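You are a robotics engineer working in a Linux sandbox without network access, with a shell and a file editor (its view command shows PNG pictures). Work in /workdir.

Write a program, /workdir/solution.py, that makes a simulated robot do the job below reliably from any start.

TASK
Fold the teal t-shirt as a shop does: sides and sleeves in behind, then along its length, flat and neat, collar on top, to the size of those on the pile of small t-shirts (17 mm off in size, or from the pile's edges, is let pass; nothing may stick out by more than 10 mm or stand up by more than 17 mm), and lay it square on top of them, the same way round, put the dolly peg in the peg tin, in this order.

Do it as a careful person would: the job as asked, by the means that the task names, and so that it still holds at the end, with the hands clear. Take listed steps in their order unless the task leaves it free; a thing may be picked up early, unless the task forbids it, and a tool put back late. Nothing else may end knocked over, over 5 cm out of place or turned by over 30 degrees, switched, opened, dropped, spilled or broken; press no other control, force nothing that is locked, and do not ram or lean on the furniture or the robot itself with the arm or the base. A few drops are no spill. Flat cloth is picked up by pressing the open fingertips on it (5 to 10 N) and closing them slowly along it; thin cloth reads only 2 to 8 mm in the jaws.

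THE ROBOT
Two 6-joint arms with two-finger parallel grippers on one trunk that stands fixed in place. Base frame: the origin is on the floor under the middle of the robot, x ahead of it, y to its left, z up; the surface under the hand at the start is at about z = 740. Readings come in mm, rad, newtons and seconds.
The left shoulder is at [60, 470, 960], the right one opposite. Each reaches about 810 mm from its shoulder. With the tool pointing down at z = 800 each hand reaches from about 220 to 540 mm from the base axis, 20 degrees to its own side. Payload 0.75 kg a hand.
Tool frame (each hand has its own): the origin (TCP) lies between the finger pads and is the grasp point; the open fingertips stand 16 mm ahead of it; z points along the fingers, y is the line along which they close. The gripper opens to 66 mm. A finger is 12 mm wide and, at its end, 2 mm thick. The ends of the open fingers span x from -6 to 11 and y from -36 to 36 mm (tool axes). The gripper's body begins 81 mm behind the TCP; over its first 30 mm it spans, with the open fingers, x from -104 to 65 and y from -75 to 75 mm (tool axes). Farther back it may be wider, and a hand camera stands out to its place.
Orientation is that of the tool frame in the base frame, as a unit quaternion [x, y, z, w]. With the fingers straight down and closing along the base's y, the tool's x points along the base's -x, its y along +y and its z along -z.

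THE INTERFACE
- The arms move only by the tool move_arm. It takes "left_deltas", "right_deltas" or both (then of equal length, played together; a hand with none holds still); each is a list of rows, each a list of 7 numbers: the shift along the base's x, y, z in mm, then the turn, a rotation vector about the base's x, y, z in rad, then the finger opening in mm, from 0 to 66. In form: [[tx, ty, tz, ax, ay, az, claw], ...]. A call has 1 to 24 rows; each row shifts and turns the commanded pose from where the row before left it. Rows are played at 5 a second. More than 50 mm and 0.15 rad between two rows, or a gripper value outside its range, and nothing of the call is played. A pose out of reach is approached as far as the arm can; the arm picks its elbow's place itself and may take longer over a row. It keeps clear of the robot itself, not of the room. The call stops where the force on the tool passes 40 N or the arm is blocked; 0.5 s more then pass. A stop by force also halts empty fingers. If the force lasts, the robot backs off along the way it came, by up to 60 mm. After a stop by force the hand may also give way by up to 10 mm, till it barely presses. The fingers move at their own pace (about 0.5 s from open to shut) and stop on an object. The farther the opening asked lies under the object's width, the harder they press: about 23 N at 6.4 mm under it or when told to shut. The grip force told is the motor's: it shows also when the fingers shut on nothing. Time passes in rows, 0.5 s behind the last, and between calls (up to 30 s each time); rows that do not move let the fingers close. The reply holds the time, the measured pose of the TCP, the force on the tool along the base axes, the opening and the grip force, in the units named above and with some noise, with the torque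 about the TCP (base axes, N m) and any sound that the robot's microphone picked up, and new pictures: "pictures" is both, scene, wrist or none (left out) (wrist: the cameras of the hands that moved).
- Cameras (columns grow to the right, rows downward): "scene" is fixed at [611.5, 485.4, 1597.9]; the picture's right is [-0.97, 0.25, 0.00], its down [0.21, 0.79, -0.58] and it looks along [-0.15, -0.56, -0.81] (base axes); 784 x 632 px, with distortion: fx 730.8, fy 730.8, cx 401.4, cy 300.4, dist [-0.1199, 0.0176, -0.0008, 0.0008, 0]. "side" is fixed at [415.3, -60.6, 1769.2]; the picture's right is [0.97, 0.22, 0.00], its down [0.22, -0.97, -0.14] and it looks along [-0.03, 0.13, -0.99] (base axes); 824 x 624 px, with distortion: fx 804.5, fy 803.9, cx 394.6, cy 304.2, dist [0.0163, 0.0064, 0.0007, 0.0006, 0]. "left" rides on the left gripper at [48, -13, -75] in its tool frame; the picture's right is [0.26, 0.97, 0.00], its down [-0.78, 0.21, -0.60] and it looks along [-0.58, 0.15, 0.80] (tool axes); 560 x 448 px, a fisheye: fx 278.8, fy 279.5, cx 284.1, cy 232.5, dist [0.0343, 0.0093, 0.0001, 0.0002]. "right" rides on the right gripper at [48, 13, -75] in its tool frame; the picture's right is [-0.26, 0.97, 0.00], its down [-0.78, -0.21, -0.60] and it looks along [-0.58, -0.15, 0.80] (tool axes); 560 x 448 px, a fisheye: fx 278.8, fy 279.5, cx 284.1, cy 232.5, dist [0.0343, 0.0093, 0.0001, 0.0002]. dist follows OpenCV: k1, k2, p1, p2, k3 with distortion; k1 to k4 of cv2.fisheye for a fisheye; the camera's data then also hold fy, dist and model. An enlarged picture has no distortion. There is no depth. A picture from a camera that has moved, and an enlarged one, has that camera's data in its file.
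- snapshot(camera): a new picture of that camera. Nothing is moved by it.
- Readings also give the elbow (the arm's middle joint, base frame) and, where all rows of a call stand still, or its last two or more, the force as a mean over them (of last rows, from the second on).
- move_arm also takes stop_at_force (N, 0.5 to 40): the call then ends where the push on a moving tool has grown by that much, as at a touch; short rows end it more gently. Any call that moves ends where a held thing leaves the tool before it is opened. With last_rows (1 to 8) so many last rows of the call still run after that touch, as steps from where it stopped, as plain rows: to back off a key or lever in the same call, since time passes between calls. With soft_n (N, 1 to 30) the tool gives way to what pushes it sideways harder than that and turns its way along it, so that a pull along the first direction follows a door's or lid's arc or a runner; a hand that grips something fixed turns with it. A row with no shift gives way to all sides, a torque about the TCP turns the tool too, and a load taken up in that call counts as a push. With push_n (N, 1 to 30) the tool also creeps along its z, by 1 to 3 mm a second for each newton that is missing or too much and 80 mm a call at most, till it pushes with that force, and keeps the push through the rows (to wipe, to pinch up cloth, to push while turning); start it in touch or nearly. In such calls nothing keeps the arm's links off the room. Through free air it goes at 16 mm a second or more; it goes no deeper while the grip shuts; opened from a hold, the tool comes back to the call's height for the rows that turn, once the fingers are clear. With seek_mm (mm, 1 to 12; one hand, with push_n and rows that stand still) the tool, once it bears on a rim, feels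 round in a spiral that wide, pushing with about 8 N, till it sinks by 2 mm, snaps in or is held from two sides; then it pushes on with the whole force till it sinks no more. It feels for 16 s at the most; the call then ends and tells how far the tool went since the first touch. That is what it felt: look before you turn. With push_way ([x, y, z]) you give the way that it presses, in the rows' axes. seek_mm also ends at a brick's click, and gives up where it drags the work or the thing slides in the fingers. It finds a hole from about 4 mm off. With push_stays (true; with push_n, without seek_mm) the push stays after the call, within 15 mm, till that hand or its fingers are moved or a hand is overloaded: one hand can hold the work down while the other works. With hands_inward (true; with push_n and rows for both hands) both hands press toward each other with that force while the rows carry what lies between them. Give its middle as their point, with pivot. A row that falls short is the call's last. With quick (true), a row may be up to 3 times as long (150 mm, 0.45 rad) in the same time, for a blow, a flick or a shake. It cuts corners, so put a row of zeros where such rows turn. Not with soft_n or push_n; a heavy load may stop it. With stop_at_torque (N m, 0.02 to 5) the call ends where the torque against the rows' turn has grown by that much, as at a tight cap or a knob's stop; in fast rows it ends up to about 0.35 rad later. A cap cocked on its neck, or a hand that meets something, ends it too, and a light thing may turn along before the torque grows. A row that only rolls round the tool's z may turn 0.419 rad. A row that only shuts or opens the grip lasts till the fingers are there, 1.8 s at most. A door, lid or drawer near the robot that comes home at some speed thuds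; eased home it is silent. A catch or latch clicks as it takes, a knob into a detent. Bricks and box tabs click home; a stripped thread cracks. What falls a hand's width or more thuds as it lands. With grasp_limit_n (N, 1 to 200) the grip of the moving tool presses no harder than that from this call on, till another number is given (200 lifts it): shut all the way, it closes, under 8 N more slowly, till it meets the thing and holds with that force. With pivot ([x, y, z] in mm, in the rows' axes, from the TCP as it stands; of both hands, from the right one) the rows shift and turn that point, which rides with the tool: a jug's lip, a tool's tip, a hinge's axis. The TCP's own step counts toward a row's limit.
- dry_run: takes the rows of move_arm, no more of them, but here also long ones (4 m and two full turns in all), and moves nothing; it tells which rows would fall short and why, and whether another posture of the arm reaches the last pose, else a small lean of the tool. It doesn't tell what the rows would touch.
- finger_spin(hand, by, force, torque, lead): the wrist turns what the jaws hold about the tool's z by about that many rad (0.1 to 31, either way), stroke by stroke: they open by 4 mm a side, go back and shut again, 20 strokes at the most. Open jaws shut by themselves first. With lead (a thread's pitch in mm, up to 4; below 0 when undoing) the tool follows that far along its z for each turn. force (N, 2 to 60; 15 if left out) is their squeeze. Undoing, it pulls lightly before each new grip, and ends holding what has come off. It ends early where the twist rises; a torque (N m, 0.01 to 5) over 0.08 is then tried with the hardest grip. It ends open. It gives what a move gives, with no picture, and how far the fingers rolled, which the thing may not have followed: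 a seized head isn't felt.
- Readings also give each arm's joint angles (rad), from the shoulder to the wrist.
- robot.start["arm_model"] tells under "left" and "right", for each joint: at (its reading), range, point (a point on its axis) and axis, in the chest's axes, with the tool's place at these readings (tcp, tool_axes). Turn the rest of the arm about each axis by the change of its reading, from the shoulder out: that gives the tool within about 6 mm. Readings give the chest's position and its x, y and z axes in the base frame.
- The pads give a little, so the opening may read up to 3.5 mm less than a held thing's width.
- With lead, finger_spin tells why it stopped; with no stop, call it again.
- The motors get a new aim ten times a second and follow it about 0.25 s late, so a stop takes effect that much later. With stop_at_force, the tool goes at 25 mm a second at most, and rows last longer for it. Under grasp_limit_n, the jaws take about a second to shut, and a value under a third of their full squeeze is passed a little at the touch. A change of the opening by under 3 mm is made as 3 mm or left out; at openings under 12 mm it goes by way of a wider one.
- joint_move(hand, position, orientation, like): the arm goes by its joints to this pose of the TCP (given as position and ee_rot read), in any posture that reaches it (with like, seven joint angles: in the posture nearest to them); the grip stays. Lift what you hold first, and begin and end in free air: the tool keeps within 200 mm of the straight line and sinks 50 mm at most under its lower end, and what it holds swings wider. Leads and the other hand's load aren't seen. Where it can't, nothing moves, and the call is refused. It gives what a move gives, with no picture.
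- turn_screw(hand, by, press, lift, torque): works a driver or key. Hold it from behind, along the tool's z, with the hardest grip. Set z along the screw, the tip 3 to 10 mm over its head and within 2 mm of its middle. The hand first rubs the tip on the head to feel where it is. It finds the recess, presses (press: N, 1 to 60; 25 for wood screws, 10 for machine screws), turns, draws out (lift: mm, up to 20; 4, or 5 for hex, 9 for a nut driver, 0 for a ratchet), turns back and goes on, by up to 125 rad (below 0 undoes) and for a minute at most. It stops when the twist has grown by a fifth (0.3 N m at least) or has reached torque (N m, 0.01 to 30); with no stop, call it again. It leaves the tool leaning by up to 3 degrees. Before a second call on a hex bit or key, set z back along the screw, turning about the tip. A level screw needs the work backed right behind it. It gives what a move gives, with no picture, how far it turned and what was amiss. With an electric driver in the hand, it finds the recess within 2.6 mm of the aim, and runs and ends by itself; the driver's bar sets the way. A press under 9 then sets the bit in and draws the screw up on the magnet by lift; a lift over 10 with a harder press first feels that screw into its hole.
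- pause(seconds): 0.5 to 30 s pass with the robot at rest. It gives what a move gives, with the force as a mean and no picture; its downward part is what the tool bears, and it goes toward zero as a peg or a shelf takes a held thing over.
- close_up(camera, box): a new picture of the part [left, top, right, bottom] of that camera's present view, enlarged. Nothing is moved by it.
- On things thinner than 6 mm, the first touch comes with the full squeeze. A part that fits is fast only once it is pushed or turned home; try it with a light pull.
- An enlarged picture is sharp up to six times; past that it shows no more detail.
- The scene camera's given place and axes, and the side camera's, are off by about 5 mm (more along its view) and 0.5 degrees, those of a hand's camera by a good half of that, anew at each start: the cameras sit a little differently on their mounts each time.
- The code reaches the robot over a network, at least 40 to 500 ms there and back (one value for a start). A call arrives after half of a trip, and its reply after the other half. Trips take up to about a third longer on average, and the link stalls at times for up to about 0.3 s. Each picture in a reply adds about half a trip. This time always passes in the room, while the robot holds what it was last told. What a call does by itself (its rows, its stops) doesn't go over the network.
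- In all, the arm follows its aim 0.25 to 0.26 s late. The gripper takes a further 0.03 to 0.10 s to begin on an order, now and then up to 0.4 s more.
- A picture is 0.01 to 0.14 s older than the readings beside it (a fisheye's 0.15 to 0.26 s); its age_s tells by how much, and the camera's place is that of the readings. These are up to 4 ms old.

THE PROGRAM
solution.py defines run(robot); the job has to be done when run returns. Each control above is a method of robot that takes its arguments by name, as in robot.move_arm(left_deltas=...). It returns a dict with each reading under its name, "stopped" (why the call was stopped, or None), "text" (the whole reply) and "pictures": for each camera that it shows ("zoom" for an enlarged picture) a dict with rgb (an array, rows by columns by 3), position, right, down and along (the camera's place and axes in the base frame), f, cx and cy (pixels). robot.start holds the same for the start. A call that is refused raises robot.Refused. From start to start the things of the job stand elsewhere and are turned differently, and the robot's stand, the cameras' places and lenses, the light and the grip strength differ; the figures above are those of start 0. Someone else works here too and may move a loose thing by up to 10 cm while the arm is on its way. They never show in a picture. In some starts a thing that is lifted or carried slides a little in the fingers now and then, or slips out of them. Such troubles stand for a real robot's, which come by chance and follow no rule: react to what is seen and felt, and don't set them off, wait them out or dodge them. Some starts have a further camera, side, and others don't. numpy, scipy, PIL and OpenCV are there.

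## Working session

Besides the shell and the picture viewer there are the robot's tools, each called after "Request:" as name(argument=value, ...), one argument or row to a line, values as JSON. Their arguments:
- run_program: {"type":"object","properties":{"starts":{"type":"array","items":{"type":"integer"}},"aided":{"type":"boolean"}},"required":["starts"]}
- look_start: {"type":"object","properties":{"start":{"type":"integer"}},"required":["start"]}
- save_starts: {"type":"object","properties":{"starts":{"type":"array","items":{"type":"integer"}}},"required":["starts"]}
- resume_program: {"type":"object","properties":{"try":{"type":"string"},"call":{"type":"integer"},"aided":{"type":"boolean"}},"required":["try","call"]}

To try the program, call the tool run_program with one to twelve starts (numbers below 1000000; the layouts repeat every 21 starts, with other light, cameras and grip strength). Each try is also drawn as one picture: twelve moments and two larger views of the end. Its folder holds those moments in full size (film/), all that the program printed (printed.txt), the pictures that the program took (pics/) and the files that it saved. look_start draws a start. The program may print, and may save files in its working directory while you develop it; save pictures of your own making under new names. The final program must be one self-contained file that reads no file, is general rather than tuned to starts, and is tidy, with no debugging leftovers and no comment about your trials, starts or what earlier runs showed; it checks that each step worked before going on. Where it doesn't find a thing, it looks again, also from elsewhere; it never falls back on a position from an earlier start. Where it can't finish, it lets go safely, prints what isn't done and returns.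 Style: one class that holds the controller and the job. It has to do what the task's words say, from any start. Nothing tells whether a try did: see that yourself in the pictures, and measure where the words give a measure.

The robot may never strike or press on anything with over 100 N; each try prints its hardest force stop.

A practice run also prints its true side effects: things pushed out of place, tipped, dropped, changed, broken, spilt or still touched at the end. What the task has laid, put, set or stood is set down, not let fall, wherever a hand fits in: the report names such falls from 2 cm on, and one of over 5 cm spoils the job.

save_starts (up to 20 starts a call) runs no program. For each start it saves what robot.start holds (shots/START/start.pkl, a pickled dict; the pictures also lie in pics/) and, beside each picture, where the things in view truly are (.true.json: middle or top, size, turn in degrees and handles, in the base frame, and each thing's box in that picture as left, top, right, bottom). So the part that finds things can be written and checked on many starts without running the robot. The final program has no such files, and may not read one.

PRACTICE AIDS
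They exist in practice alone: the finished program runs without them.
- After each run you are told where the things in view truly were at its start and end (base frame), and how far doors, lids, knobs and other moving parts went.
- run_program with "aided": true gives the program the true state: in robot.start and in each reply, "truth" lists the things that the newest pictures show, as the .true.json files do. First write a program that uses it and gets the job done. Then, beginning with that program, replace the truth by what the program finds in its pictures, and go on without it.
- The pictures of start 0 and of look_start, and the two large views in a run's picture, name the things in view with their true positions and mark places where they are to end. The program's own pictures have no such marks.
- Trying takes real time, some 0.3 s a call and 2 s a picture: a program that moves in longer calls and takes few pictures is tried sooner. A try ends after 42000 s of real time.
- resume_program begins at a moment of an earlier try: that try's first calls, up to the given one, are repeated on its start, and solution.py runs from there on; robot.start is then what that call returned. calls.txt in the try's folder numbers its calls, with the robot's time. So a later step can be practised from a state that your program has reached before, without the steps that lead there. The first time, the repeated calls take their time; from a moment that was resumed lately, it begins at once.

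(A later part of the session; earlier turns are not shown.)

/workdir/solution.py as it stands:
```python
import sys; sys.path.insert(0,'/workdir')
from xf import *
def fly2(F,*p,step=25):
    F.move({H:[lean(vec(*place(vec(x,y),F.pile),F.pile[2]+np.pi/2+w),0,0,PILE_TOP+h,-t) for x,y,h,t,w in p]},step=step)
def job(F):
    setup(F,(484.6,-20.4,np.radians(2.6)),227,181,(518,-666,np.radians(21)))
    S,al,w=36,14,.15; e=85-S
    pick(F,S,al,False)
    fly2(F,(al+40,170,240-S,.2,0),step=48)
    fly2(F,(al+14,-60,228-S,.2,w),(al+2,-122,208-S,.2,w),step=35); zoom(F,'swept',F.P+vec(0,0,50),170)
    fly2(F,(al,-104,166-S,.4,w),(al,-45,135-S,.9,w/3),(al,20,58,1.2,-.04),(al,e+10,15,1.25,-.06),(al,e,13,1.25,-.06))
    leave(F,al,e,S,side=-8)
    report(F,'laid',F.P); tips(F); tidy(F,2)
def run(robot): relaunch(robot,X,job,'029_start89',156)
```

```bash
cd /workdir && ls && wc -l src/*.py xf.py exp.py dev.py solution.py && cat build.py && cat src/a_geometry.py
```

```text
__pycache__
a.png
b.png
build.py
cam.py
core.py
dev.py
exp.py
layouts.pkl
lib.py
pics
runs
shots
solution.py
src
src_old13
src_old27
src_old28
start0
tools
view
xf.py
  212 src/a_geometry.py
  217 src/b_vision.py
   61 src/b_wshirt.py
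  217 src/c_control.py
  247 src/d_things.py
  280 src/e_cloth.py
  163 src/f_fold.py
  126 xf.py
   86 exp.py
   46 dev.py
   14 solution.py
 1669 total
import glob
open('/workdir/core.py','w').write(''.join(open(f).read() for f in sorted(glob.glob('/workdir/src/*.py'))))
"""Fold the teal t-shirt, lay it on the pile, then put the dolly peg in the peg tin.

Lengths are in mm and angles in rad, in the base frame. A hand pose is the array
[x, y, z, heading, tilt, roll]: where the fingertips are, the way the hand leans, how far
it leans from straight down, and its turn about the fingers.
"""
from contextlib import suppress
from itertools import islice, permutations, product
from types import SimpleNamespace as Bag

import cv2
import numpy as np
from scipy import ndimage
from scipy.optimize import least_squares
from scipy.spatial.transform import Rotation

HANDS = ("left", "right")
SIDE = {"left": 1.0, "right": -1.0}
TABLE = 740.0

# The arm: links, joint axes, and how its soft joints lag (degrees; plain, and per unit of load).
SHOULDER = {hand: np.array([60.0, 470.0 * SIDE[hand], 960.0]) for hand in HANDS}
UPPER_ARM, FOREARM, WRIST, FINGERTIP = 305.9, 300.0, 199.7, 16.0
JOINT_AXES = (2, 1, 1, 0, 1, 0)
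TOOL_AXES = np.array([[0.0, 0, 1], [0, 1, 0], [-1, 0, 0]])
SAG = np.radians([0, -1.28, -0.35, 0, -0.5, 0])
FRICTION = np.radians([0.22, 0.54, 0.13, 0.22, 0.28, 0.25])
LOAD_FRICTION = np.radians([0, 0.66, 0.81, 0, 0.3, 0])

# The front top edge of the trunk, which is wider than the table.
TRUNK = np.array([160.0, 0, 840])
# Balls (x, y, z, radius in tool axes) that cover a gripper with its brackets.
GRIPPER = np.array([
    [2, 0, 0, 22], [0, -18, -35, 32], [0, 18, -35, 32], [0, -50, -92, 36], [0, 50, -92, 36],
    [45, 0, -90, 36], [-60, 0, -105, 34], [-104, 0, -118, 44], [0, 0, -130, 50], [0, 0, -190, 50]], float)
# Outline of one finger as its camera sees it (tool axes, y from the finger's inner face).
FINGER = np.array([
    [-5, -1, 17], [-5, 3, 17], [8, -1, 17], [26, -4, -62], [22, 46, -70], [-20, -3, -70],
    [-12, 50, -44], [-12, 30, -24], [14, 46, -38]], float)

# The top view of the table: row = x, column = y.
CELL = 2.0
GRID = np.stack(np.meshgrid(np.arange(100, 960, CELL), np.arange(-960, 620, CELL), indexing="ij"), -1)


def vec(*values):
    return np.array(values, float)


def norm(v):
    return np.linalg.norm(v, axis=-1)


def unit(v):
    return np.asarray(v, float) / max(norm(v), 1e-9)


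def bearing(v):
    return np.arctan2(v[..., 1], v[..., 0])


def way(angle):
    return np.stack([np.cos(angle), np.sin(angle)], -1)


def left_of(v):
    return vec(-v[1], v[0])


def wrap(angle, period=2 * np.pi):
    return (angle + period / 2) % period - period / 2


def turn(axis, angle):
    """Rotation matrix about the x (0), y (1) or z (2) axis."""
    m, i, j = np.eye(3), (axis + 1) % 3, (axis + 2) % 3
    m[i, i] = m[j, j] = np.cos(angle)
    m[j, i], m[i, j] = np.sin(angle), -np.sin(angle)
    return m


def place(points, at):
    """Points of a thing's own frame, moved to at = (x, y, turn)."""
    out = np.array(points, float)
    out[..., :2] = out[..., :2] @ turn(2, at[2])[:2, :2].T + at[:2]
    return out


def place_all(points, places):
    """Points of a thing's own frame at each of many places."""
    x, y = np.asarray(points, float).T[:2, :, None]
    return places[:, None, :2] + x * way(places[:, 2:]) + y * way(places[:, 2:] + np.pi / 2)


def unplace(points, at):
    return (np.asarray(points, float) - at[:2]) @ turn(2, at[2])[:2, :2]


def raised(z):
    """The change of a pose that lifts it by z."""
    return vec(0, 0, z, 0, 0, 0)


def tool_frame(pose):
    axes = turn(2, pose[3]) @ turn(1, np.pi - pose[4]) @ turn(2, pose[5])
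    return pose[:3] - FINGERTIP * axes[:, 2], axes


def arm_chain(hand, q):
    """Forward kinematics: the TCP, the tool's axes, and each joint's axis and place."""
    frame, point, axes, points = np.eye(3), SHOULDER[hand], [], []
    for axis, length, angle in zip(JOINT_AXES, (0, UPPER_ARM, FOREARM, 0, WRIST, 0), q):
        axes.append(frame[:, axis])
        points.append(point)
        frame = frame @ turn(axis, angle)
        point = point + frame[:, 0] * length
    return point, frame @ TOOL_AXES, np.array(axes), np.array(points)


def arm_joints(hand, tcp, axes):
    """Inverse kinematics, elbow up."""
    w = tcp - WRIST * axes[:, 2] - SHOULDER[hand]
    d = np.clip(norm(w), 50, UPPER_ARM + FOREARM - 0.01)
    lift = np.arccos((UPPER_ARM ** 2 + d * d - FOREARM ** 2) / (2 * UPPER_ARM * d))
    bend = np.arccos((d * d - UPPER_ARM ** 2 - FOREARM ** 2) / (2 * UPPER_ARM * FOREARM))
    base, raised = bearing(w), -np.arctan2(w[2], norm(w[:2])) - lift
    m = (turn(2, base) @ turn(1, raised + bend)).T @ axes @ TOOL_AXES.T
    return vec(base, raised, bend, np.arctan2(m[1, 0], -m[2, 0]), np.arccos(np.clip(m[0, 0], -1, 1)),
               np.arctan2(m[0, 1], m[0, 2]))


def reachable(hand, pose, bend=0.4):
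    """Whether a pose keeps the elbow bent by so much, the joints in their ranges and the gripper off the trunk."""
    tcp, axes = tool_frame(pose)
    q = arm_joints(hand, tcp, axes)
    if not (bend < q[2] < 2.7 and -3.0 < q[1] < -0.23 and abs(q[3]) < 2.4 and 0.33 < q[4] < 2.1 and abs(q[5]) < 2.9):
        return False
    beyond = np.maximum(tcp + GRIPPER[:, :3] @ axes.T - TRUNK, 0)
    return (np.hypot(beyond[:, 0], beyond[:, 2]) - GRIPPER[:, 3]).min() > 15


def joint_lag(hand, q, going):
    """How far the command has to lead each joint, for the ways (-1 to 1) in which they last moved."""
    tcp, _, axes, points = arm_chain(hand, q)
    load = np.zeros(6)
    for mass, at, last in ((1.03, points[2], 1), (0.68, points[3], 2), (1.0, tcp, 5)):
        load[:last + 1] -= mass * np.cross(axes, at - points)[:last + 1, 2] / 1000
    return SAG * load + going * (FRICTION + LOAD_FRICTION * abs(load))


def outward(hand, point):
    """The bearing of a point from the hand's shoulder."""
    return bearing(point[..., :2] - SHOULDER[hand][:2])


def holding(grasp, at, skew=0.0):
    """The pose of a grasp (given in a thing's own frame) on the thing at a place, or None if it is out of reach."""
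    if norm(at[:2] - SHOULDER[grasp.hand][:2]) > 680 + 200 * grasp.tilt:
        return None
    tip = place(grasp.tip, at)
    home = outward(grasp.hand, tip)
    pose = vec(*tip, home + wrap(at[2] + grasp.heading + skew - home), grasp.tilt, 0)
    return pose if abs(pose[3] - home) < 2.2 and reachable(grasp.hand, pose) else None


def edge_pose(edge, x, z, tilt, opening=0.0):
    """A pose with one finger over the other, leaning along a frame's x, the lower fingertip at x and the height z."""
    return vec(*place(vec(x + np.cos(tilt) * opening / 2, 0, z + np.sin(tilt) * opening / 2), edge), edge[2], tilt, np.pi / 2)


def arm_balls(hand, tcp, axes):
    """Middles and radii of balls that cover an arm."""
    shoulder, elbow, wrist = arm_chain(hand, arm_joints(hand, tcp, axes))[3][1:4]
    links = np.vstack([np.linspace(wrist, elbow, 7), np.linspace(elbow, shoulder, 7)])
    return np.vstack([tcp + GRIPPER[:, :3] @ axes.T, links]), np.r_[GRIPPER[:, 3], [45.0] * 14]


def balls_gap(a, b):
    return (norm(a[0][:, None] - b[0]) - a[1][:, None] - b[1]).min()


def clearance(poses):
    """The gap between the two arms in these poses."""
    return balls_gap(*(arm_balls(hand, *tool_frame(poses[hand])) for hand in HANDS))


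def pose_options(hand, tip, heading, tilt):
    """The poses with the fingertips at tip that the arm reaches, best first: near a heading and tilt, the elbow bent."""
    home = outward(hand, tip)
    heading = home + wrap(heading - home)
    steepest = np.interp(tip[2] - TABLE, (5, 110, 300), (0.84, 1.2, 1.6))
    leans = np.array(list(product([heading, *(home + np.arange(-2.1, 2.2, 0.14))],
                                  [min(tilt, steepest), *np.arange(steepest, -0.1, -0.06)])))
    along = np.c_[np.sin(leans[:, 1:]) * way(leans[:, 0]), -np.cos(leans[:, 1])]
    stretch = norm(tip - (WRIST + FINGERTIP) * along - SHOULDER[hand])
    costs = (leans - (heading, tilt)) ** 2 @ (1, 0.6) + (np.maximum(stretch - 560, 0) / 50) ** 2
    for i in np.argsort(costs):
        pose = vec(*tip, *leans[i], 0)
        if stretch[i] < 600 and reachable(hand, pose):
            yield Bag(pose=pose, cost=costs[i], balls=arm_balls(hand, *tool_frame(pose)))


def poses_at(tips, likes):
    """For each hand a pose at its tip, near its liked (heading, tilt), the hands clear of each other; or None."""
    for count in (1, 12, 70, 250):
        options = [list(islice(pose_options(hand, tips[hand], *likes[hand]), count)) for hand in tips]
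        for choice in sorted(product(*options), key=lambda choice: sum(option.cost for option in choice)):
            if len(choice) == 1 or balls_gap(choice[0].balls, choice[1].balls) > 18:
                return {hand: option.pose for hand, option in zip(tips, choice)}
    return None
```

```bash
cd /workdir && cat src/c_control.py
```

```text
# Poses of the right hand (the left one mirrors them): out of the way, and three that overlook the table.
REST = (300, -470, 1080, 0, 0, 0)
ACROSS = (460, -215, 1160, 0.8, 0.43, 2.0)
OVER = (378, -185, 1140, 0.5, 0.1, -1.45)
WIDE = (400, -556, 1210, 0.5, 0.25, 1.7)
# Close looks at the solid things: distance, and heading off the arm's own.
CLOSE_LOOKS = {"tin": ((230, 0.0),), "peg": ((200, 0.9), (110, 0.0)), "pile": ((340, 0.8), (340, 0.0))}
# Where they can be gripped (place in their own frame, the jaws' lie, a penalty), and what the jaws then read.
GRASPS = {"peg": [(0, 0, 2, 0, 0)],
          "tin": [(x, y, 28, 0, abs(x) / 150) for x in (-35, 0, 35) for y in (-49, 49)]
          + [(x, 0, 28, np.pi / 2, 0.4) for x in (-74, 74)]}
GRIPPED = {"peg": (8, 19), "tin": (0.6, 7)}
# Where the peg fits into the tin: how far beside its middle, and how much turned.
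BERTHS = [(0, 0), (0, -0.3), (0, 0.3), (0, -0.6), (0, 0.6), (-18, 0), (18, 0)]
# The height from which the shirt hangs free, and the one at which it is let go.
HANG, LOW = 440.0, 8.0
# A fold: how far outside the wanted edge its crease is aimed, for a side and for the hem.
SIDE_CREASE, HEM_CREASE = 12.0, 14.0
# How far the lower finger goes under the folded shirt, and the hand's tilt as it goes in and as it grips.
SCOOP, SCOOP_TILTS = 32.0, (0.95, 0.82)
HOW = dict(side=(24, 40, 30), hem=(24, 40, 30), taper=8, apart=3, pull=False, face=np.pi / 2, scoop=32, along=0, bulge=0.25, drag=10, back=0, step=40)
# Under this area the shirt is a heap; over so many cells of its print, it lies face up.
HEAP_AREA, DUCK_CELLS = 55000, 30
# What must be clear for the folding, about the middle of the hem.
WORK_AREA = mirrored([(-70, 0), (-70, 250), (320, 270), (440, 150), (460, 0)])


class Unfinished(Exception):
    """A step of the job could not be done."""


class ShirtFolder:
    """The controller and the job."""

    def __init__(self, robot):
        self.robot, self.reply = robot, robot.start
        # What the calibration finds. A hand: six joint offsets, then the turn and shift of its camera.
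        self.errors = {"left": np.zeros(12), "right": np.zeros(12), "scene": np.zeros(6), "side": np.zeros(6)}
        self.white, self.things, self.homes, self.arms = {}, {}, {}, {}
        self.room, self.cloth, self.bench = None, None, vec(300, 0, 0)
        self.last_held = np.zeros((2, 2))
        for hand in HANDS:
            self.arms[hand] = Bag(grip=66, floor=TABLE + 4)
            self.take_stock(hand, [np.zeros(6)])

    # ---- Readings

    def measured(self, hand):
        return vec(*self.reply[hand + "_position"]), Rotation.from_quat(self.reply[hand + "_ee_rot"]).as_matrix()

    def joints(self, hand):
        return arm_joints(hand, *self.measured(hand))

    def gap(self, hand):
        return self.reply[hand + "_finger_gap"]

    def tip(self, hand):
        """Where the fingertips truly are."""
        tcp, axes = arm_chain(hand, self.joints(hand) + self.errors[hand][:6])[:2]
        return tcp + FINGERTIP * axes[:, 2]

    def actual(self, hand, like):
        """The pose that the hand is in, with the roll of the pose like."""
        axes = self.measured(hand)[1] @ turn(2, -like[5])
        tip = self.tip(hand)
        heading = like[3] + wrap(bearing(axes[:, 1]) - np.pi / 2 - like[3])
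        return vec(*tip, heading, np.arctan2(axes[:2, 2] @ way(heading), -axes[2, 2]), like[5])

    # ---- Motion

    def between(self, hand, start, goal, share):
        """A pose on the way, leaning further where it would be out of reach."""
        pose = start + (goal - start) * share
        for extra in np.arange(0, 0.6, 0.04):
            leaning = pose + vec(0, 0, 0, 0, extra, 0)
            if share == 1 or reachable(hand, leaning, 0.3):
                return leaning
        return pose

    def aim(self, hand, pose):
        """The command that brings the hand to a pose, allowing for sag and friction."""
        arm = self.arms[hand]
        q = arm_joints(hand, *tool_frame(pose)) - self.errors[hand][:6]
        arm.going = np.clip(arm.going + (q - arm.q) / 0.004, -1, 1)
        arm.q = q
        lead = q + joint_lag(hand, q, arm.going)
        lead[2] = max(lead[2], 0.16)
        return arm_chain(hand, lead)[:2]

    def move(self, plan, step=45.0, **options):
        """Play a plan: for each hand that moves, equally many stops, each a pose or (pose, opening).

        A pose of None stays where the hand is. Returns whether the whole plan was played.
        """
        stops = {hand: [s if isinstance(s, tuple) else (s, None) for s in plan[hand]] for hand in plan}
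        rows = {hand: [] for hand in plan}
        for leg in zip(*stops.values()):
            start = {hand: self.arms[hand].pose for hand in plan}
            goal = {hand: start[hand] if pose is None else pose for hand, (pose, _) in zip(plan, leg)}
            grips = {hand: (self.arms[hand].grip, self.arms[hand].grip if grip is None else grip)
                     for hand, (_, grip) in zip(plan, leg)}
            count = max(max(norm((goal[h] - start[h])[:3]) / step, norm((goal[h] - start[h])[3:]) / 0.13) for h in plan)
            for share in np.linspace(0, 1, max(2, int(np.ceil(count)) + 1))[1:]:
                poses = {hand: self.between(hand, start[hand], goal[hand], share) for hand in plan}
                shifts = {}
                for hand, pose in poses.items():
                    arm = self.arms[hand]
                    tcp, axes = self.aim(hand, pose)
                    shifts[hand] = np.r_[tcp - arm.command[0], Rotation.from_matrix(axes @ arm.command[1].T).as_rotvec()]
                    arm.command, arm.pose, arm.grip = (tcp, axes), pose, grips[hand][1]
                most = 2.95 if options.get("quick") else 1
                parts = max(1, *(int(np.ceil(max(norm(s[:3]) / 49.5, norm(s[3:]) / 0.149) / most)) for s in shifts.values()))
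                for hand, shift in shifts.items():
                    rows[hand] += [Bag(row=[*map(float, shift / parts), float(self.arms[hand].grip)], pose=poses[hand])] * parts
        total = len(rows[next(iter(plan))])
        size = int(np.ceil(total / np.ceil(total / 24)))
        for first in range(0, total, size):
            batch = {hand + "_deltas": [r.row for r in rows[hand][first:first + size]] for hand in plan}
            self.reply = self.robot.move_arm(**batch, **options)
            if self.reply["stopped"] or "out of reach" in self.reply["text"]:
                for hand in plan:
                    self.take_stock(hand, [r.pose for r in rows[hand][first:first + size]])
                return False
        return True

    def take_stock(self, hand, poses):
        """Guess the command from the readings, as after a move along these poses that was cut short."""
        arm = self.arms[hand]
        arm.pose = self.actual(hand, min(poses, key=lambda p: norm(p[:3] - self.tip(hand))))
        arm.q, arm.going, arm.doubt = self.joints(hand), np.zeros(6), 5.0
        arm.command = arm_chain(hand, arm.q + joint_lag(hand, arm.q, arm.going))[:2]

    def learn(self, hand):
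        """In free air, how far the hand is off tells where its command truly is."""
        arm = self.arms[hand]
        share = arm.doubt / (arm.doubt + 1)
        (tcp, axes), (meant, meant_axes) = self.measured(hand), arm_chain(hand, arm.q)[:2]
        twist = Rotation.from_matrix(axes @ meant_axes.T) ** share
        arm.command = arm.command[0] + share * (tcp - meant), twist.as_matrix() @ arm.command[1]
        arm.doubt = share + 0.02

    # ---- Cameras

    def view(self, name, picture=None):
        """A picture with its camera's data and its colour masks."""
        if picture is None:
            picture = self.robot.snapshot(camera=name)["pictures"][name]
        u, _, v = np.linalg.svd(np.column_stack([picture["right"], picture["down"], picture["along"]]))
        view = Bag(name=name, rgb=picture["rgb"], given=(vec(*picture["position"]), u @ v),
                   focal=vec(picture["f"], picture.get("fy", picture["f"])), centre=vec(picture["cx"], picture["cy"]),
                   fisheye=picture.get("model") == "fisheye", dist=vec(*picture.get("dist", [0] * 5)))
        free = np.zeros(view.rgb.shape[:2], np.uint8)
        free[2:-2, 2:-2] = 1
        if name in HANDS:
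            tcp, axes = self.measured(name)
            view.q = self.joints(name)
            view.position, view.axes = view.given
            view.given = (view.position - tcp) @ axes, axes.T @ view.axes
            free &= cv2.circle(np.zeros_like(free), np.int32(view.centre).tolist(), 310, 1, -1)
            for side in (1, -1):
                finger = (FINGER + vec(0, self.gap(name) / 2, 0)) * vec(1, side, 1)
                edges = np.linspace(finger[:, None], finger[None], 6).reshape(-1, 3)
                cv2.fillConvexPoly(free, cv2.convexHull(np.int32(project(view, tcp + edges @ axes.T))), 0)
            free = cv2.erode(free, np.ones((7, 7)))
        self.orient(view, self.errors)
        for hand in set(HANDS) - {name}:
            middles, radii = arm_balls(hand, *self.measured(hand))
            for pixel, size in zip(project(view, middles), 1.35 * radii / norm(middles - view.position)):
                cv2.circle(free, np.int32(pixel).tolist(), int(size * view.focal[0]), 0, -1)
        view.free = free > 0
        if name not in self.white:
            self.white[name] = self.table_colour(view)
        view.masks = colour_masks(view.rgb, self.white[name])
        return view

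    @staticmethod
    def table_colour(view):
        rgb = view.rgb[view.free].astype(float)
        high, low = rgb.max(1), rgb.min(1)
        pale = (high > 0.7 * np.percentile(high, 95)) & (high - low < 0.3 * high)
        return np.median(rgb[pale], axis=0)

    @staticmethod
    def orient(view, errors):
        """Set a view's true place and axes from the calibration."""
        error, (position, axes) = errors[view.name], view.given
        position, axes = position + error[-3:], axes @ cv2.Rodrigues(error[-6:-3].copy())[0]
        if view.name in HANDS:
            tcp, tool = arm_chain(view.name, view.q + error[:6])[:2]
            position, axes = tcp + tool @ position, tool @ axes
        view.position, view.axes = position, axes

    def calibrate(self, views):
        """Find the errors of arms and cameras, and the solid things' places, from how all views agree."""
        found = {name: agreeing([s for view in views for s in sightings(view, name)], 70) for name in THINGS}
        rough = {name: max(group, key=lambda s: (s.whole, s.seen[1].mean())).at for name, group in found.items() if group}
        found = {name: [s for s in found[name] if s.whole] for name in rough}
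        spread = np.r_[np.tile(np.r_[0.02, 0.025, 0.025, 0.045, 0.04, 0.045, [0.005] * 3, [2.0] * 3], 2),
                       np.tile(np.r_[[0.007] * 3, [4.0] * 3], 2)]

        def unpack(x):
            errors = dict(zip(self.errors, np.split(x[:36] * spread, (12, 24, 30))))
            return errors, dict(zip(found, x[36:].reshape(-1, 3) * vec(10, 10, 0.1)))

        def misfit(x):
            errors, places = unpack(x)
            for view in views:
                self.orient(view, errors)
            misses = [sighting_error(s, name, places[name]) for name in found for s in found[name]]
            return np.concatenate([x[:36], 0.05 * (x - start)[36:], *misses])

        start = np.concatenate([np.zeros(36), *(at / vec(10, 10, 0.1) for at in rough.values())])
        fit = least_squares(misfit, start, loss="soft_l1", max_nfev=40, diff_step=1e-4)
        fit = least_squares(misfit, fit.x, loss="cauchy", f_scale=1.5, max_nfev=20, diff_step=1e-4)
        misfit(fit.x)
        self.errors, self.things = unpack(fit.x)
```

```bash
cd /workdir && cat src/f_fold.py; cat xf.py; cat solution.py
```

```text
    # ---- Folding

    def fold_over(self, bites, shifts, landings, how):
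        """Fold the cloth over: lead each bite in an arch to where its shift ends, and let it fall from just above."""
        height, opening, stroke = HOW[how]
        tracks = {}
        for hand, bite in bites.items():
            rise = 0.4 * norm(shifts[hand])
            tracks[hand] = [vec(*(bite.held + shifts[hand] * (1 - np.cos(a)) / 2), rise * np.sin(a) + landings[hand] * min(a / 1.5, 1))
                            for a in np.linspace(0, np.pi - np.arcsin(min(height / rise, 0.8)), 7)[1:]]
        if not self.lead(tracks, step=30):
            return False
        self.release({hand: stroke * unit(shifts[hand]) for hand in bites}, opening)
        return True

    def fold_side(self, at, hand, edge, landing):
        """Fold the side and the sleeve at this hand over the back, so that the fold comes to lie on the line edge."""
        side, other, line = SIDE[hand], HANDS[hand == "left"], self.cloth.outline
        corner = norm(line - self.edge_bite(at, side * 1.9, (-50, 60)).point).argmin()
        bites = {hand: self.edge_bite(at, side * 1.7, (280, 292)),
                 other: self.bite(line[(corner - int(side * 10 / CELL)) % len(line)], at[2] + side * 1.7)}
        if not self.pinch(bites):
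            return False
        shifts = {}
        for taker, bite in bites.items():
            x, y = unplace(bite.mapped, at)
            crease = edge(x) + side * (SIDE_CREASE - HOW["taper"] * (taker == other))
            shifts[taker] = 2 * (crease - y) * way(at[2] + np.pi / 2)
        return self.fold_over(bites, shifts, {hand: LOW + landing, other: LOW + 4}, "side")

    def fold_hem(self, strip):
        """Fold the hem up toward the collar, so that the length is that of the shirts on the pile."""
        bites = {hand: self.edge_bite(strip.at, SIDE[hand] * 2.36, (-50, 60), depth=17, opening=44, thickness=18) for hand in HANDS}
        if not self.pinch(bites):
            return False
        held = {hand: unplace(bite.mapped, strip.at) for hand, bite in bites.items()}
        crease, aside = strip.high[0] - FOLDED_LENGTH - HEM_CREASE, (held["left"] + held["right"])[1] / 2
        shifts = {hand: place(vec(2 * (crease - x), HOW["apart"] * SIDE[hand] - aside), vec(0, 0, strip.at[2])) for hand, (x, _) in held.items()}
        return self.fold_over(bites, shifts, {hand: LOW + 16 for hand in HANDS}, "hem")

    def slide(self, at, goal):
        """Pull the folded shirt over the table to a place, by the corners of its fold."""
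        bites = {hand: self.edge_bite(at, SIDE[hand] * 2.36, depth=15, opening=42, thickness=22) for hand in HANDS}
        if not self.pinch(bites):
            return False
        ends = {hand: place(unplace(self.tip(hand)[:2], at), goal) for hand in HANDS}
        if not self.lead({hand: [vec(*self.tip(hand)[:2], 12), vec(*ends[hand], 12)] for hand in HANDS}, goal[2] - at[2], 30):
            return False
        self.release({hand: vec(0, 0) for hand in HANDS})
        return True

    def checked(self, done, shape, at):
        """After a step, how the shirt lies against the shape that it should have now."""
        if not done:
            self.put_down()
        return lie(self.look_at_shirt(14 if shape is FOLDED else 9), shape, at)

    def fold(self, at):
        """Fold the spread shirt and bring it near. Returns how it lies then, or None if a fold went wrong."""
        edge = np.poly1d([HALF_FOLDED])
        for hand, shape, landing in (("left", HALF_DONE, 6), ("right", STRIP, 14)):
            for _ in range(3):
                fit = self.checked(self.fold_side(at, hand, edge, landing), shape, at)
                if max(fit.low[1] * SIDE[hand], fit.high[1] * SIDE[hand]) < 190:
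                    break
            if fit.overlap < 0.75:
                return None
            at = fit.at
            edge = side_edge(self.cloth, at, 1, 30, 380) - 2 * HALF_FOLDED
        for _ in range(3):
            strip = squared(self.cloth, at, 200, 380)
            fit = self.checked(self.fold_hem(strip), FOLDED, vec(*place(vec(strip.high[0] - 110, 0), strip.at), strip.at[2]))
            if fit.high[0] - fit.low[0] < 370:
                break
        goal = vec(490, -20, 0) if HOW["face"] < 2 else vec(440, -40, -np.pi / 2)
        for _ in range(4):
            if fit.overlap < 0.65:
                return None
            if norm(fit.at[:2] - goal[:2]) < 35:
                return squared(self.cloth, fit.at, -85, 65)
            done = self.slide(fit.at, goal)
            fit = self.checked(done, FOLDED, goal if done else fit.at)
        return None

    # ---- The pile

    def look_at_pile(self):
        """The pile's place, its x toward the collars: the end with the darker neckline."""
        at = self.locate("pile", "right")
        view, z = self.view("right"), PILE_TOP - 9
        depth = depth_in(ndimage.binary_fill_holes(largest(from_above(view, view.masks.pile, z) > 0.5)))
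        shade = from_above(view, view.masks.val, z)
        fits = [settle(depth, border(FOLDED), vec(*at[:2], wrap(at[2] + half))) for half in (0, np.pi)]
        self.things["pile"] = max(fits, key=lambda at: np.mean(
            sample(shade, place(NECKLINE - vec(18, 0), at)) - sample(shade, place(NECKLINE, at))))
        return self.things["pile"]

    def scoop(self, edge):
        """Slide the right hand's lower finger under an edge (a frame, x into the cloth) and grip all layers."""
        arm, (flat, steep), SCOOP = self.arms["right"], SCOOP_TILTS, HOW["scoop"]

        def at(x, z, opening=62):
            return edge_pose(edge, x, arm.floor + z, steep + (flat - steep) * opening / 62, opening)

        if not self.travel({"right": at(-15, 25)}, 62):
            return False
        self.move({"right": [at(-15, -4)]}, step=12)
        arm.floor = np.clip(self.tip("right")[2] - 31 * np.sin(flat), TABLE - 2, TABLE + 10)
        if self.move({"right": [at(-15, 4), at(SCOOP - 12, 2.5)]}, step=8):
            self.move({"right": [(at(SCOOP - 12 * gap / 62, 2.5, gap), gap) for gap in (46, 32, 18, 0, 0, 0)]}, step=15)
        return self.holds(["right"])

    def stack(self, folded, pile):
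        """Take the folded shirt by its right side, let it hang, and lay it on the pile, turned front up."""
        SCOOP, face, along = HOW["scoop"], HOW["face"], HOW["along"]
        across = folded.width if face < 2 else folded.high[0] - folded.low[0]
        middle, drop = (folded.low[0] + folded.high[0]) / 2, across - 1.2 * SCOOP
        take = vec(*place(vec(middle + along, 0) - across / 2 * way(face), folded.at), folded.at[2] + face)
        put = vec(*place(vec(along, 0) + (drop - across / 2) * way(np.pi - face), pile), pile[2] + np.pi - face)
        if not self.scoop(take):
            return False
        floor, high = self.arms["right"].floor, PILE_TOP + drop + 42
        lift = [edge_pose(take, SCOOP + x, z, tilt) for x, z, tilt in (
            (0, floor + 40, 0.7), (0.35 * drop, floor + 0.75 * drop, 0.25), (0.3 * drop, high, 0))]
        for pose in lift:
            pose[:2] -= next((back for back in np.outer(np.arange(0, 200, 6), way(outward("right", pose)))
                              if reachable("right", pose - vec(*back, 0, 0, 0, 0), 0.6)), 0)

        def over(x, z, tilt, bend=0.45):
            poses = (edge_pose(put, -x, PILE_TOP + z, -lean) for lean in sorted(np.arange(-0.8, 1.5, 0.05), key=lambda t: abs(t - tilt)))
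            return next((pose for pose in poses if reachable("right", pose, bend)), edge_pose(put, -x, PILE_TOP + z, -tilt))

        last = -over(-SCOOP, 25, 1.25)[4]
        lay = []
        for s in np.linspace(0, 1, 6):
            bulge = 2 * HOW["bulge"] * s * (1 - s) * drop
            lay.append(over((drop + HOW["drag"]) * (1 - s) - bulge - HOW["back"] * s, (drop + 3) * (1 - s) + bulge + 10 * s, last * min(1, 1.15 * s)))
        lay += [over(0, 10, last)] * bool(HOW["back"])
        if not (self.move({"right": lift}, step=HOW["step"]) and self.hook("hang")
                and self.move({"right": [over(drop + HOW["drag"] + 15, drop + 40, 0, 0.6)]}, step=HOW["step"]) and self.holds(["right"])
                and self.move({"right": lay}, step=30)):
            return False
        up, back = (1.2 * SCOOP + 12) * way(max(last, 0.9))
        self.move({"right": [(None, 24), over(-back, 10 + up, last, 0.3), over(-back, 80 + up, last, 0.3)]}, step=20)
        return True

    def hook(self, tag):
        return True

    def look_on_pile(self):
        """Map the shirt where it lies on the pile."""
        point = vec(*self.things["pile"][:2], PILE_TOP)
        views = [self.look_at("right", point, 340, aside) for aside in (0, 0.8, -0.8)]
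        self.cloth = cloth_map([view for view in views if view], PILE_TOP + 14)
        return self.cloth

    # ---- The job

    def choose_bench(self):
        """The place for the hem: between the arms, as near as the table and the trunk allow."""
        self.bench = next(at for at in (vec(x, 0, 0) for x in np.arange(268, 800, 4))
                          if sample(self.room, place([(0, 150), (0, -150)], at)).min() > 10)

"""transfer experiments"""
from exp import *
H='right'
def setup(F,at,length,width,pile):
    F.pk=Bag(at=vec(*at),L=length,W=width); F.pile=F.things['pile']=vec(*pile); F.P=vec(*pile[:2],815); F.frame=F.pk.at
def watch(F,point,frm):
    d=vec(*point)-vec(*frm)
    for t in np.arange(.9,-.1,-.1):
        p=camera_pose('left',vec(*frm),(bearing(d),min(t,np.arctan2(norm(d[:2]),-d[2])-.4),0))
        if reachable('left',p,.45): F.move(F.route({'left':p},66)); return
    say('NO WATCH')
def lz(F,tag,point,size=150):
    if getattr(F,'dry',0): return
    tcp,ax=F.measured('left')
    if getattr(F,'lv',None) is None or norm(F.lv[0]-tcp)>2: F.lv=tcp,F.view('left')
    v=F.lv[1]; u=project(v,vec(*point)); r=size*v.focal[0]/norm(vec(*point)-v.position); box=np.clip([u[0]-r,u[1]-r,u[0]+r,u[1]+r],0,[560,448,560,448])
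    if min(box[2:]-box[:2])<20: return say('OFF',tag)
    im=F.spy.close_up(camera='left',box=[int(b) for b in box])['pictures']['zoom']['rgb']; cv2.imwrite(f'z{F.spy.n:03d}_{tag}.jpg',im[:,:,::-1]); note(F,tag)
def note(F,tag):
    t=F.spy.truth.get('teal t-shirt')
    if t: say('NOTE',tag,'com-tip',(t['centre']-F.tip(H)).round(),'neck-tip',(t['neck']-F.tip(H)).round(),'gap',F.gap(H))
def EP(frame,x,y,z,t,o=0,roll=np.pi/2):
    return vec(*place(vec(x+np.cos(t)*o/2,y,z+np.sin(t)*o/2),frame),frame[2],t,roll)
def lean(frame,x,y,z,t,bend=.45,roll=np.pi/2):
    for l in sorted(np.arange(-1.5,1.51,.05),key=lambda l:abs(l-t)):
        p=EP(frame,x,y,z,l,0,roll)
        if reachable(H,p,bend): return p
    say('UNREACHABLE',x,y,z,t); return EP(frame,x,y,z,t,0,roll)
def near(p):
    p=p.copy()
    for _ in range(40):
        if reachable(H,p,.6): break
        p[:2]-=6*way(outward(H,p))
    return p
def go(F,p,grip): F.move(F.route({H:p},grip)); F.learn(H)
def feel(F,take,y,roll=np.pi/2):
    a=F.arms[H]; go(F,EP(take,-15,y,a.floor+25,.95,62,roll),62)
    F.move({H:[EP(take,-15,y,a.floor-4,.95,62,roll)]},step=12); a.floor=np.clip(F.tip(H)[2]-31*np.sin(.95),TABLE-2,TABLE+10); return a.floor
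def shut(F,take,S,fl,roll=np.pi/2,adv=12):
    F.move({H:[(EP(take,S-adv*g/62,0,fl+2.5,.82+.13*g/62,g,roll),g) for g in(46,32,18,0,0)]},step=15)
def true_corners(F):
    c=unplace(np.array(F.spy.truth['teal t-shirt']['corners'])[:,:2],F.pile); return c[np.argsort(bearing(c))]
def nudge(F,frm,to,opening=30,z=1):
    a,b=(next(pose_options(H,vec(*place(vec(*p),F.pile),PILE_TOP+z),outward(H,F.pile),.1)).pose for p in(frm,to))
    say('NUDGE',frm,to)
    F.travel({H:a+raised(50)},opening); F.move({H:[a]},step=15); F.move({H:[b]},step=8); F.move({H:[b+raised(60)]},step=25)
def plane(F,tag,frame,v=None):
    """the hanging shirt, drawn on the upright plane through the fingertips; x along the frame's x"""
    if getattr(F,'dry',0): return
    v=F.view('left'); t=F.tip(H); u=project(v,t-vec(0,0,60)); r=190*v.focal[0]/norm(t-v.position); box=np.clip([u[0]-r,u[1]-r,u[0]+r,u[1]+r],0,[560,448,560,448])
    v=F.view('left',F.spy.close_up(camera='left',box=[int(b) for b in box])['pictures']['zoom'])
    z,x=np.meshgrid(np.arange(80,-220,-.6),np.arange(150,-150,-.6),indexing='ij')
    uv=project(v,t+x[...,None]*vec(*way(frame),0)+z[...,None]*vec(0,0,1)).astype(np.float32)
    im=cv2.remap(v.rgb,uv[...,0],uv[...,1],cv2.INTER_LINEAR)[:,:,::-1]; im=np.uint8(255*(im/255)**.7).copy()
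    for d in(100,125,150,175): cv2.line(im,(0,int((80+d)/.6)),(500,int((80+d)/.6)),(0,0,255),1)
    for d in(-100,0,100): cv2.line(im,(int((150+d)/.6),0),(int((150+d)/.6),500),(0,0,255),1)
    cv2.imwrite(f'z{F.spy.n:03d}_{tag}.jpg',im); note(F,tag)
def transfer(F,S,al,lay='drape',shots=('hang','mid'),clear=10):
    k=F.pk; drop=k.W-1.15*S
    take=vec(*place(vec(al,-k.W/2),k.at),k.at[2]+np.pi/2); put=vec(*place(vec(al,drop-k.W/2),F.pile),F.pile[2]+np.pi/2)
    y0=75+al; fl=feel(F,take,y0); C=vec(*take[:2],770)
    watch(F,(430,-90,900),(430,260,930))
    F.move({H:[EP(take,x,y,fl+z,.95,62) for x,y,z in((-15,y0,3),(6,y0,1.5),(S-8,0,2))]},step=14)
    shut(F,take,S,fl,adv=8)
    if 'shut' in shots: zoom(F,'shut',C,130)
    F.move({H:[near(EP(take,S+x,0,fl+z,t)) for x,z,t in((4,22,.45),(18,50,.1),(45,85,0),(80,drop+10,0),(60,drop+110,0))]},step=35); zoom(F,'hang',F.tip(H)-vec(0,0,60),160); plane(F,'hang',k.at[2])
    def path(*p,step=25): F.move({H:[lean(put,x,0,PILE_TOP+z,-t) for x,z,t in p]},step=step)
    if lay=='drape':
        F.move({H:[lean(put,-drop-45,0,PILE_TOP+drop+45,0,.6)]},step=48)
        path((-drop-25,drop+10,.5),(-drop+25,drop-20,1.0),(-.45*drop,.62*drop,1.25),step=30); zoom(F,'mid',F.P+vec(0,0,30),170)
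        path((-10,42,1.25),(14,16,1.25),(0,10,1.25))
    if lay=='sweep':
        path((-drop+90,drop+50,.2),step=48); zoom(F,'over',F.P+vec(0,0,50),170)
        path((-drop+40,drop+clear+8,.4),(-drop,drop+clear,.5),step=30); zoom(F,'swept',F.P+vec(0,0,50),170)
        path((-drop+5,drop-12,.7),(-.62*drop,.7*drop,1.1),(-.25*drop,.4*drop,1.25),(0,10,1.25))
    F.move({H:[(None,24),lean(put,S+16,0,PILE_TOP+24,-1.25,.3),lean(put,S+20,0,PILE_TOP+100,-1.25,.3)]},step=25)
def low(F,S,al,carry=80,top=4,beyond=18):
    k=F.pk; drop=k.W-1.1*S
    take=vec(*place(vec(al,-k.W/2),k.at),k.at[2]+np.pi/2); put=vec(*place(vec(al,0),F.pile),F.pile[2]+np.pi/2)
    y0=75+al; fl=feel(F,take,y0); C=vec(*take[:2],770)
    F.move({H:[EP(take,x,y,fl+z,.95,62) for x,y,z in((-15,y0,3),(6,y0,1.5),(S-8,0,2))]},step=14)
    shut(F,take,S,fl,adv=8)
    def path(*p,step=25): F.move({H:[lean(put,x,0,PILE_TOP+z,t) for x,z,t in p]},step=step)
    F.move({H:[lean(take,S+x,0,fl+z,t) for x,z,t in((0,25,.7),(-20,60,.5))]+[lean(put,220,0,TABLE+65,.5),lean(put,130,0,TABLE+carry+8,.35)]},step=40); zoom(F,'near',F.tip(H)-vec(0,0,40),160)
    path((70,carry-55,.4),(20,carry-58,.5),step=25); zoom(F,'edge',F.P+vec(0,40,20),160)
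    path((-45,35,.5),(-85,.72*drop,.2),step=25); zoom(F,'up',F.P+vec(0,0,40),170)
    e=drop-k.W/2; r=-k.W/2
    path((r-beyond,drop+top,0),(r-beyond/2,drop+top,-.3),step=25); zoom(F,'top',F.P+vec(0,0,50),170)
    path(*[(r+drop*np.sin(a)*q,10+(drop-10)*np.cos(a)*q,t) for a,q,t in((.3,.97,-.7),(.7,.92,-1.05),(1.15,.95,-1.25),(np.pi/2,1,-1.25))])
    F.move({H:[(None,24),lean(put,e+S+16,0,PILE_TOP+24,-1.25,.3),lean(put,e+S+20,0,PILE_TOP+100,-1.25,.3)]},step=25)
def tips(F):
    o=np.array(F.spy.truth['teal t-shirt']['own_corners']); say('TIPS',np.c_[unplace(o[:,:2],F.pile),o[:,2]-802].round().astype(int).tolist())
def pick(F,S,al,look=True):
    k=F.pk; take=vec(*place(vec(al,-k.W/2),k.at),k.at[2]+np.pi/2)
    y0=75+al; fl=feel(F,take,y0)
    if look: watch(F,(430,-90,900),(430,280,930))
    F.move({H:[EP(take,x,y,fl+z,.95,62) for x,y,z in((-15,y0,3),(6,y0,1.5),(S-8,0,2))]},step=14)
    shut(F,take,S,fl,adv=8)
    F.move({H:[near(EP(take,S+x,0,fl+z,t)) for x,z,t in((4,22,.45),(18,50,.1),(45,85,0),(80,135,0),(60,270,0))]},step=35); zoom(F,'hang',F.tip(H)-vec(0,0,80),180)
    if look: plane(F,'hang',k.at[2])
def fly(F,al,*p,step=25):
    """y, h, tilt, yaw in the pile's frame"""
    F.move({H:[lean(vec(*place(vec(al,y),F.pile),F.pile[2]+np.pi/2+w),0,0,PILE_TOP+h,-t) for y,h,t,w in p]},step=step)
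def leave(F,al,e,S):
    put=vec(*place(vec(al,0),F.pile),F.pile[2]+np.pi/2)
    F.move({H:[(None,24),lean(put,e+S+16,0,PILE_TOP+24,-1.25,.3),lean(put,e+S+20,0,PILE_TOP+100,-1.25,.3)]},step=25)
def leave(F,al,e,S,h=13,o=36,side=-45):
    put=vec(*place(vec(al,0),F.pile),F.pile[2]+np.pi/2); t=-F.arms[H].pose[4]; d=(o-8)/2
    def at(b,z,y): return lean(put,e+b-d*np.cos(t),-y,PILE_TOP+h+z+d*np.sin(t),-t,.3)
    F.move({H:[(at(0,0,0),o),at(S+16,12,side),at(S+22,90,side)]},step=22)
def nudge(F,*strokes,opening=44,z=3):
    for frm,to in strokes:
        a,b=(next(pose_options(H,vec(*place(vec(*p),F.pile),PILE_TOP+z),F.pile[2]-np.pi/2,.1)).pose for p in(frm,to))
        F.travel({H:a+raised(50)},opening); F.move({H:[a,b,b+raised(60)]},step=14)
def tow(F,S,al):
    k=F.pk; take=vec(*place(vec(al,-k.W/2),k.at),k.at[2]+np.pi/2); put=vec(*place(vec(al,0),F.pile),F.pile[2]+np.pi/2)
    y0=75+al; fl=feel(F,take,y0)
    F.move({H:[EP(take,x,y,fl+z,.95,62) for x,y,z in((-15,y0,3),(6,y0,1.5),(S-8,0,2))]},step=14)
    shut(F,take,S,fl,adv=8)
    F.move({H:[lean(take,S+x,0,fl+z,t) for x,z,t in((0,25,.7),(-20,50,.6))]+[lean(put,220,0,TABLE+60,.55),lean(put,130,0,TABLE+88,.35)]},step=45)
def tidy(F,n=2):
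    want=np.array([(-103,-80),(92,-86),(92,84),(-103,80)])
    for _ in range(n):
        c=true_corners(F); i=norm(c-want).argmax(); d=want[i]-c[i]; p=np.clip(c[i]-26*np.sign(want[i]),(-80,-66),(72,66))
        if norm(d)<12: break
        say('NUDGE',p,d); nudge(F,(p,p+d*1.5),opening=24); report(F,'nudged',F.P)
import sys; sys.path.insert(0,'/workdir')
from xf import *
def fly2(F,*p,step=25):
    F.move({H:[lean(vec(*place(vec(x,y),F.pile),F.pile[2]+np.pi/2+w),0,0,PILE_TOP+h,-t) for x,y,h,t,w in p]},step=step)
def job(F):
    setup(F,(484.6,-20.4,np.radians(2.6)),227,181,(518,-666,np.radians(21)))
    S,al,w=36,14,.15; e=85-S
    pick(F,S,al,False)
    fly2(F,(al+40,170,240-S,.2,0),step=48)
    fly2(F,(al+14,-60,228-S,.2,w),(al+2,-122,208-S,.2,w),step=35); zoom(F,'swept',F.P+vec(0,0,50),170)
    fly2(F,(al,-104,166-S,.4,w),(al,-45,135-S,.9,w/3),(al,20,58,1.2,-.04),(al,e+10,15,1.25,-.06),(al,e,13,1.25,-.06))
    leave(F,al,e,S,side=-8)
    report(F,'laid',F.P); tips(F); tidy(F,2)
def run(robot): relaunch(robot,X,job,'029_start89',156)
```

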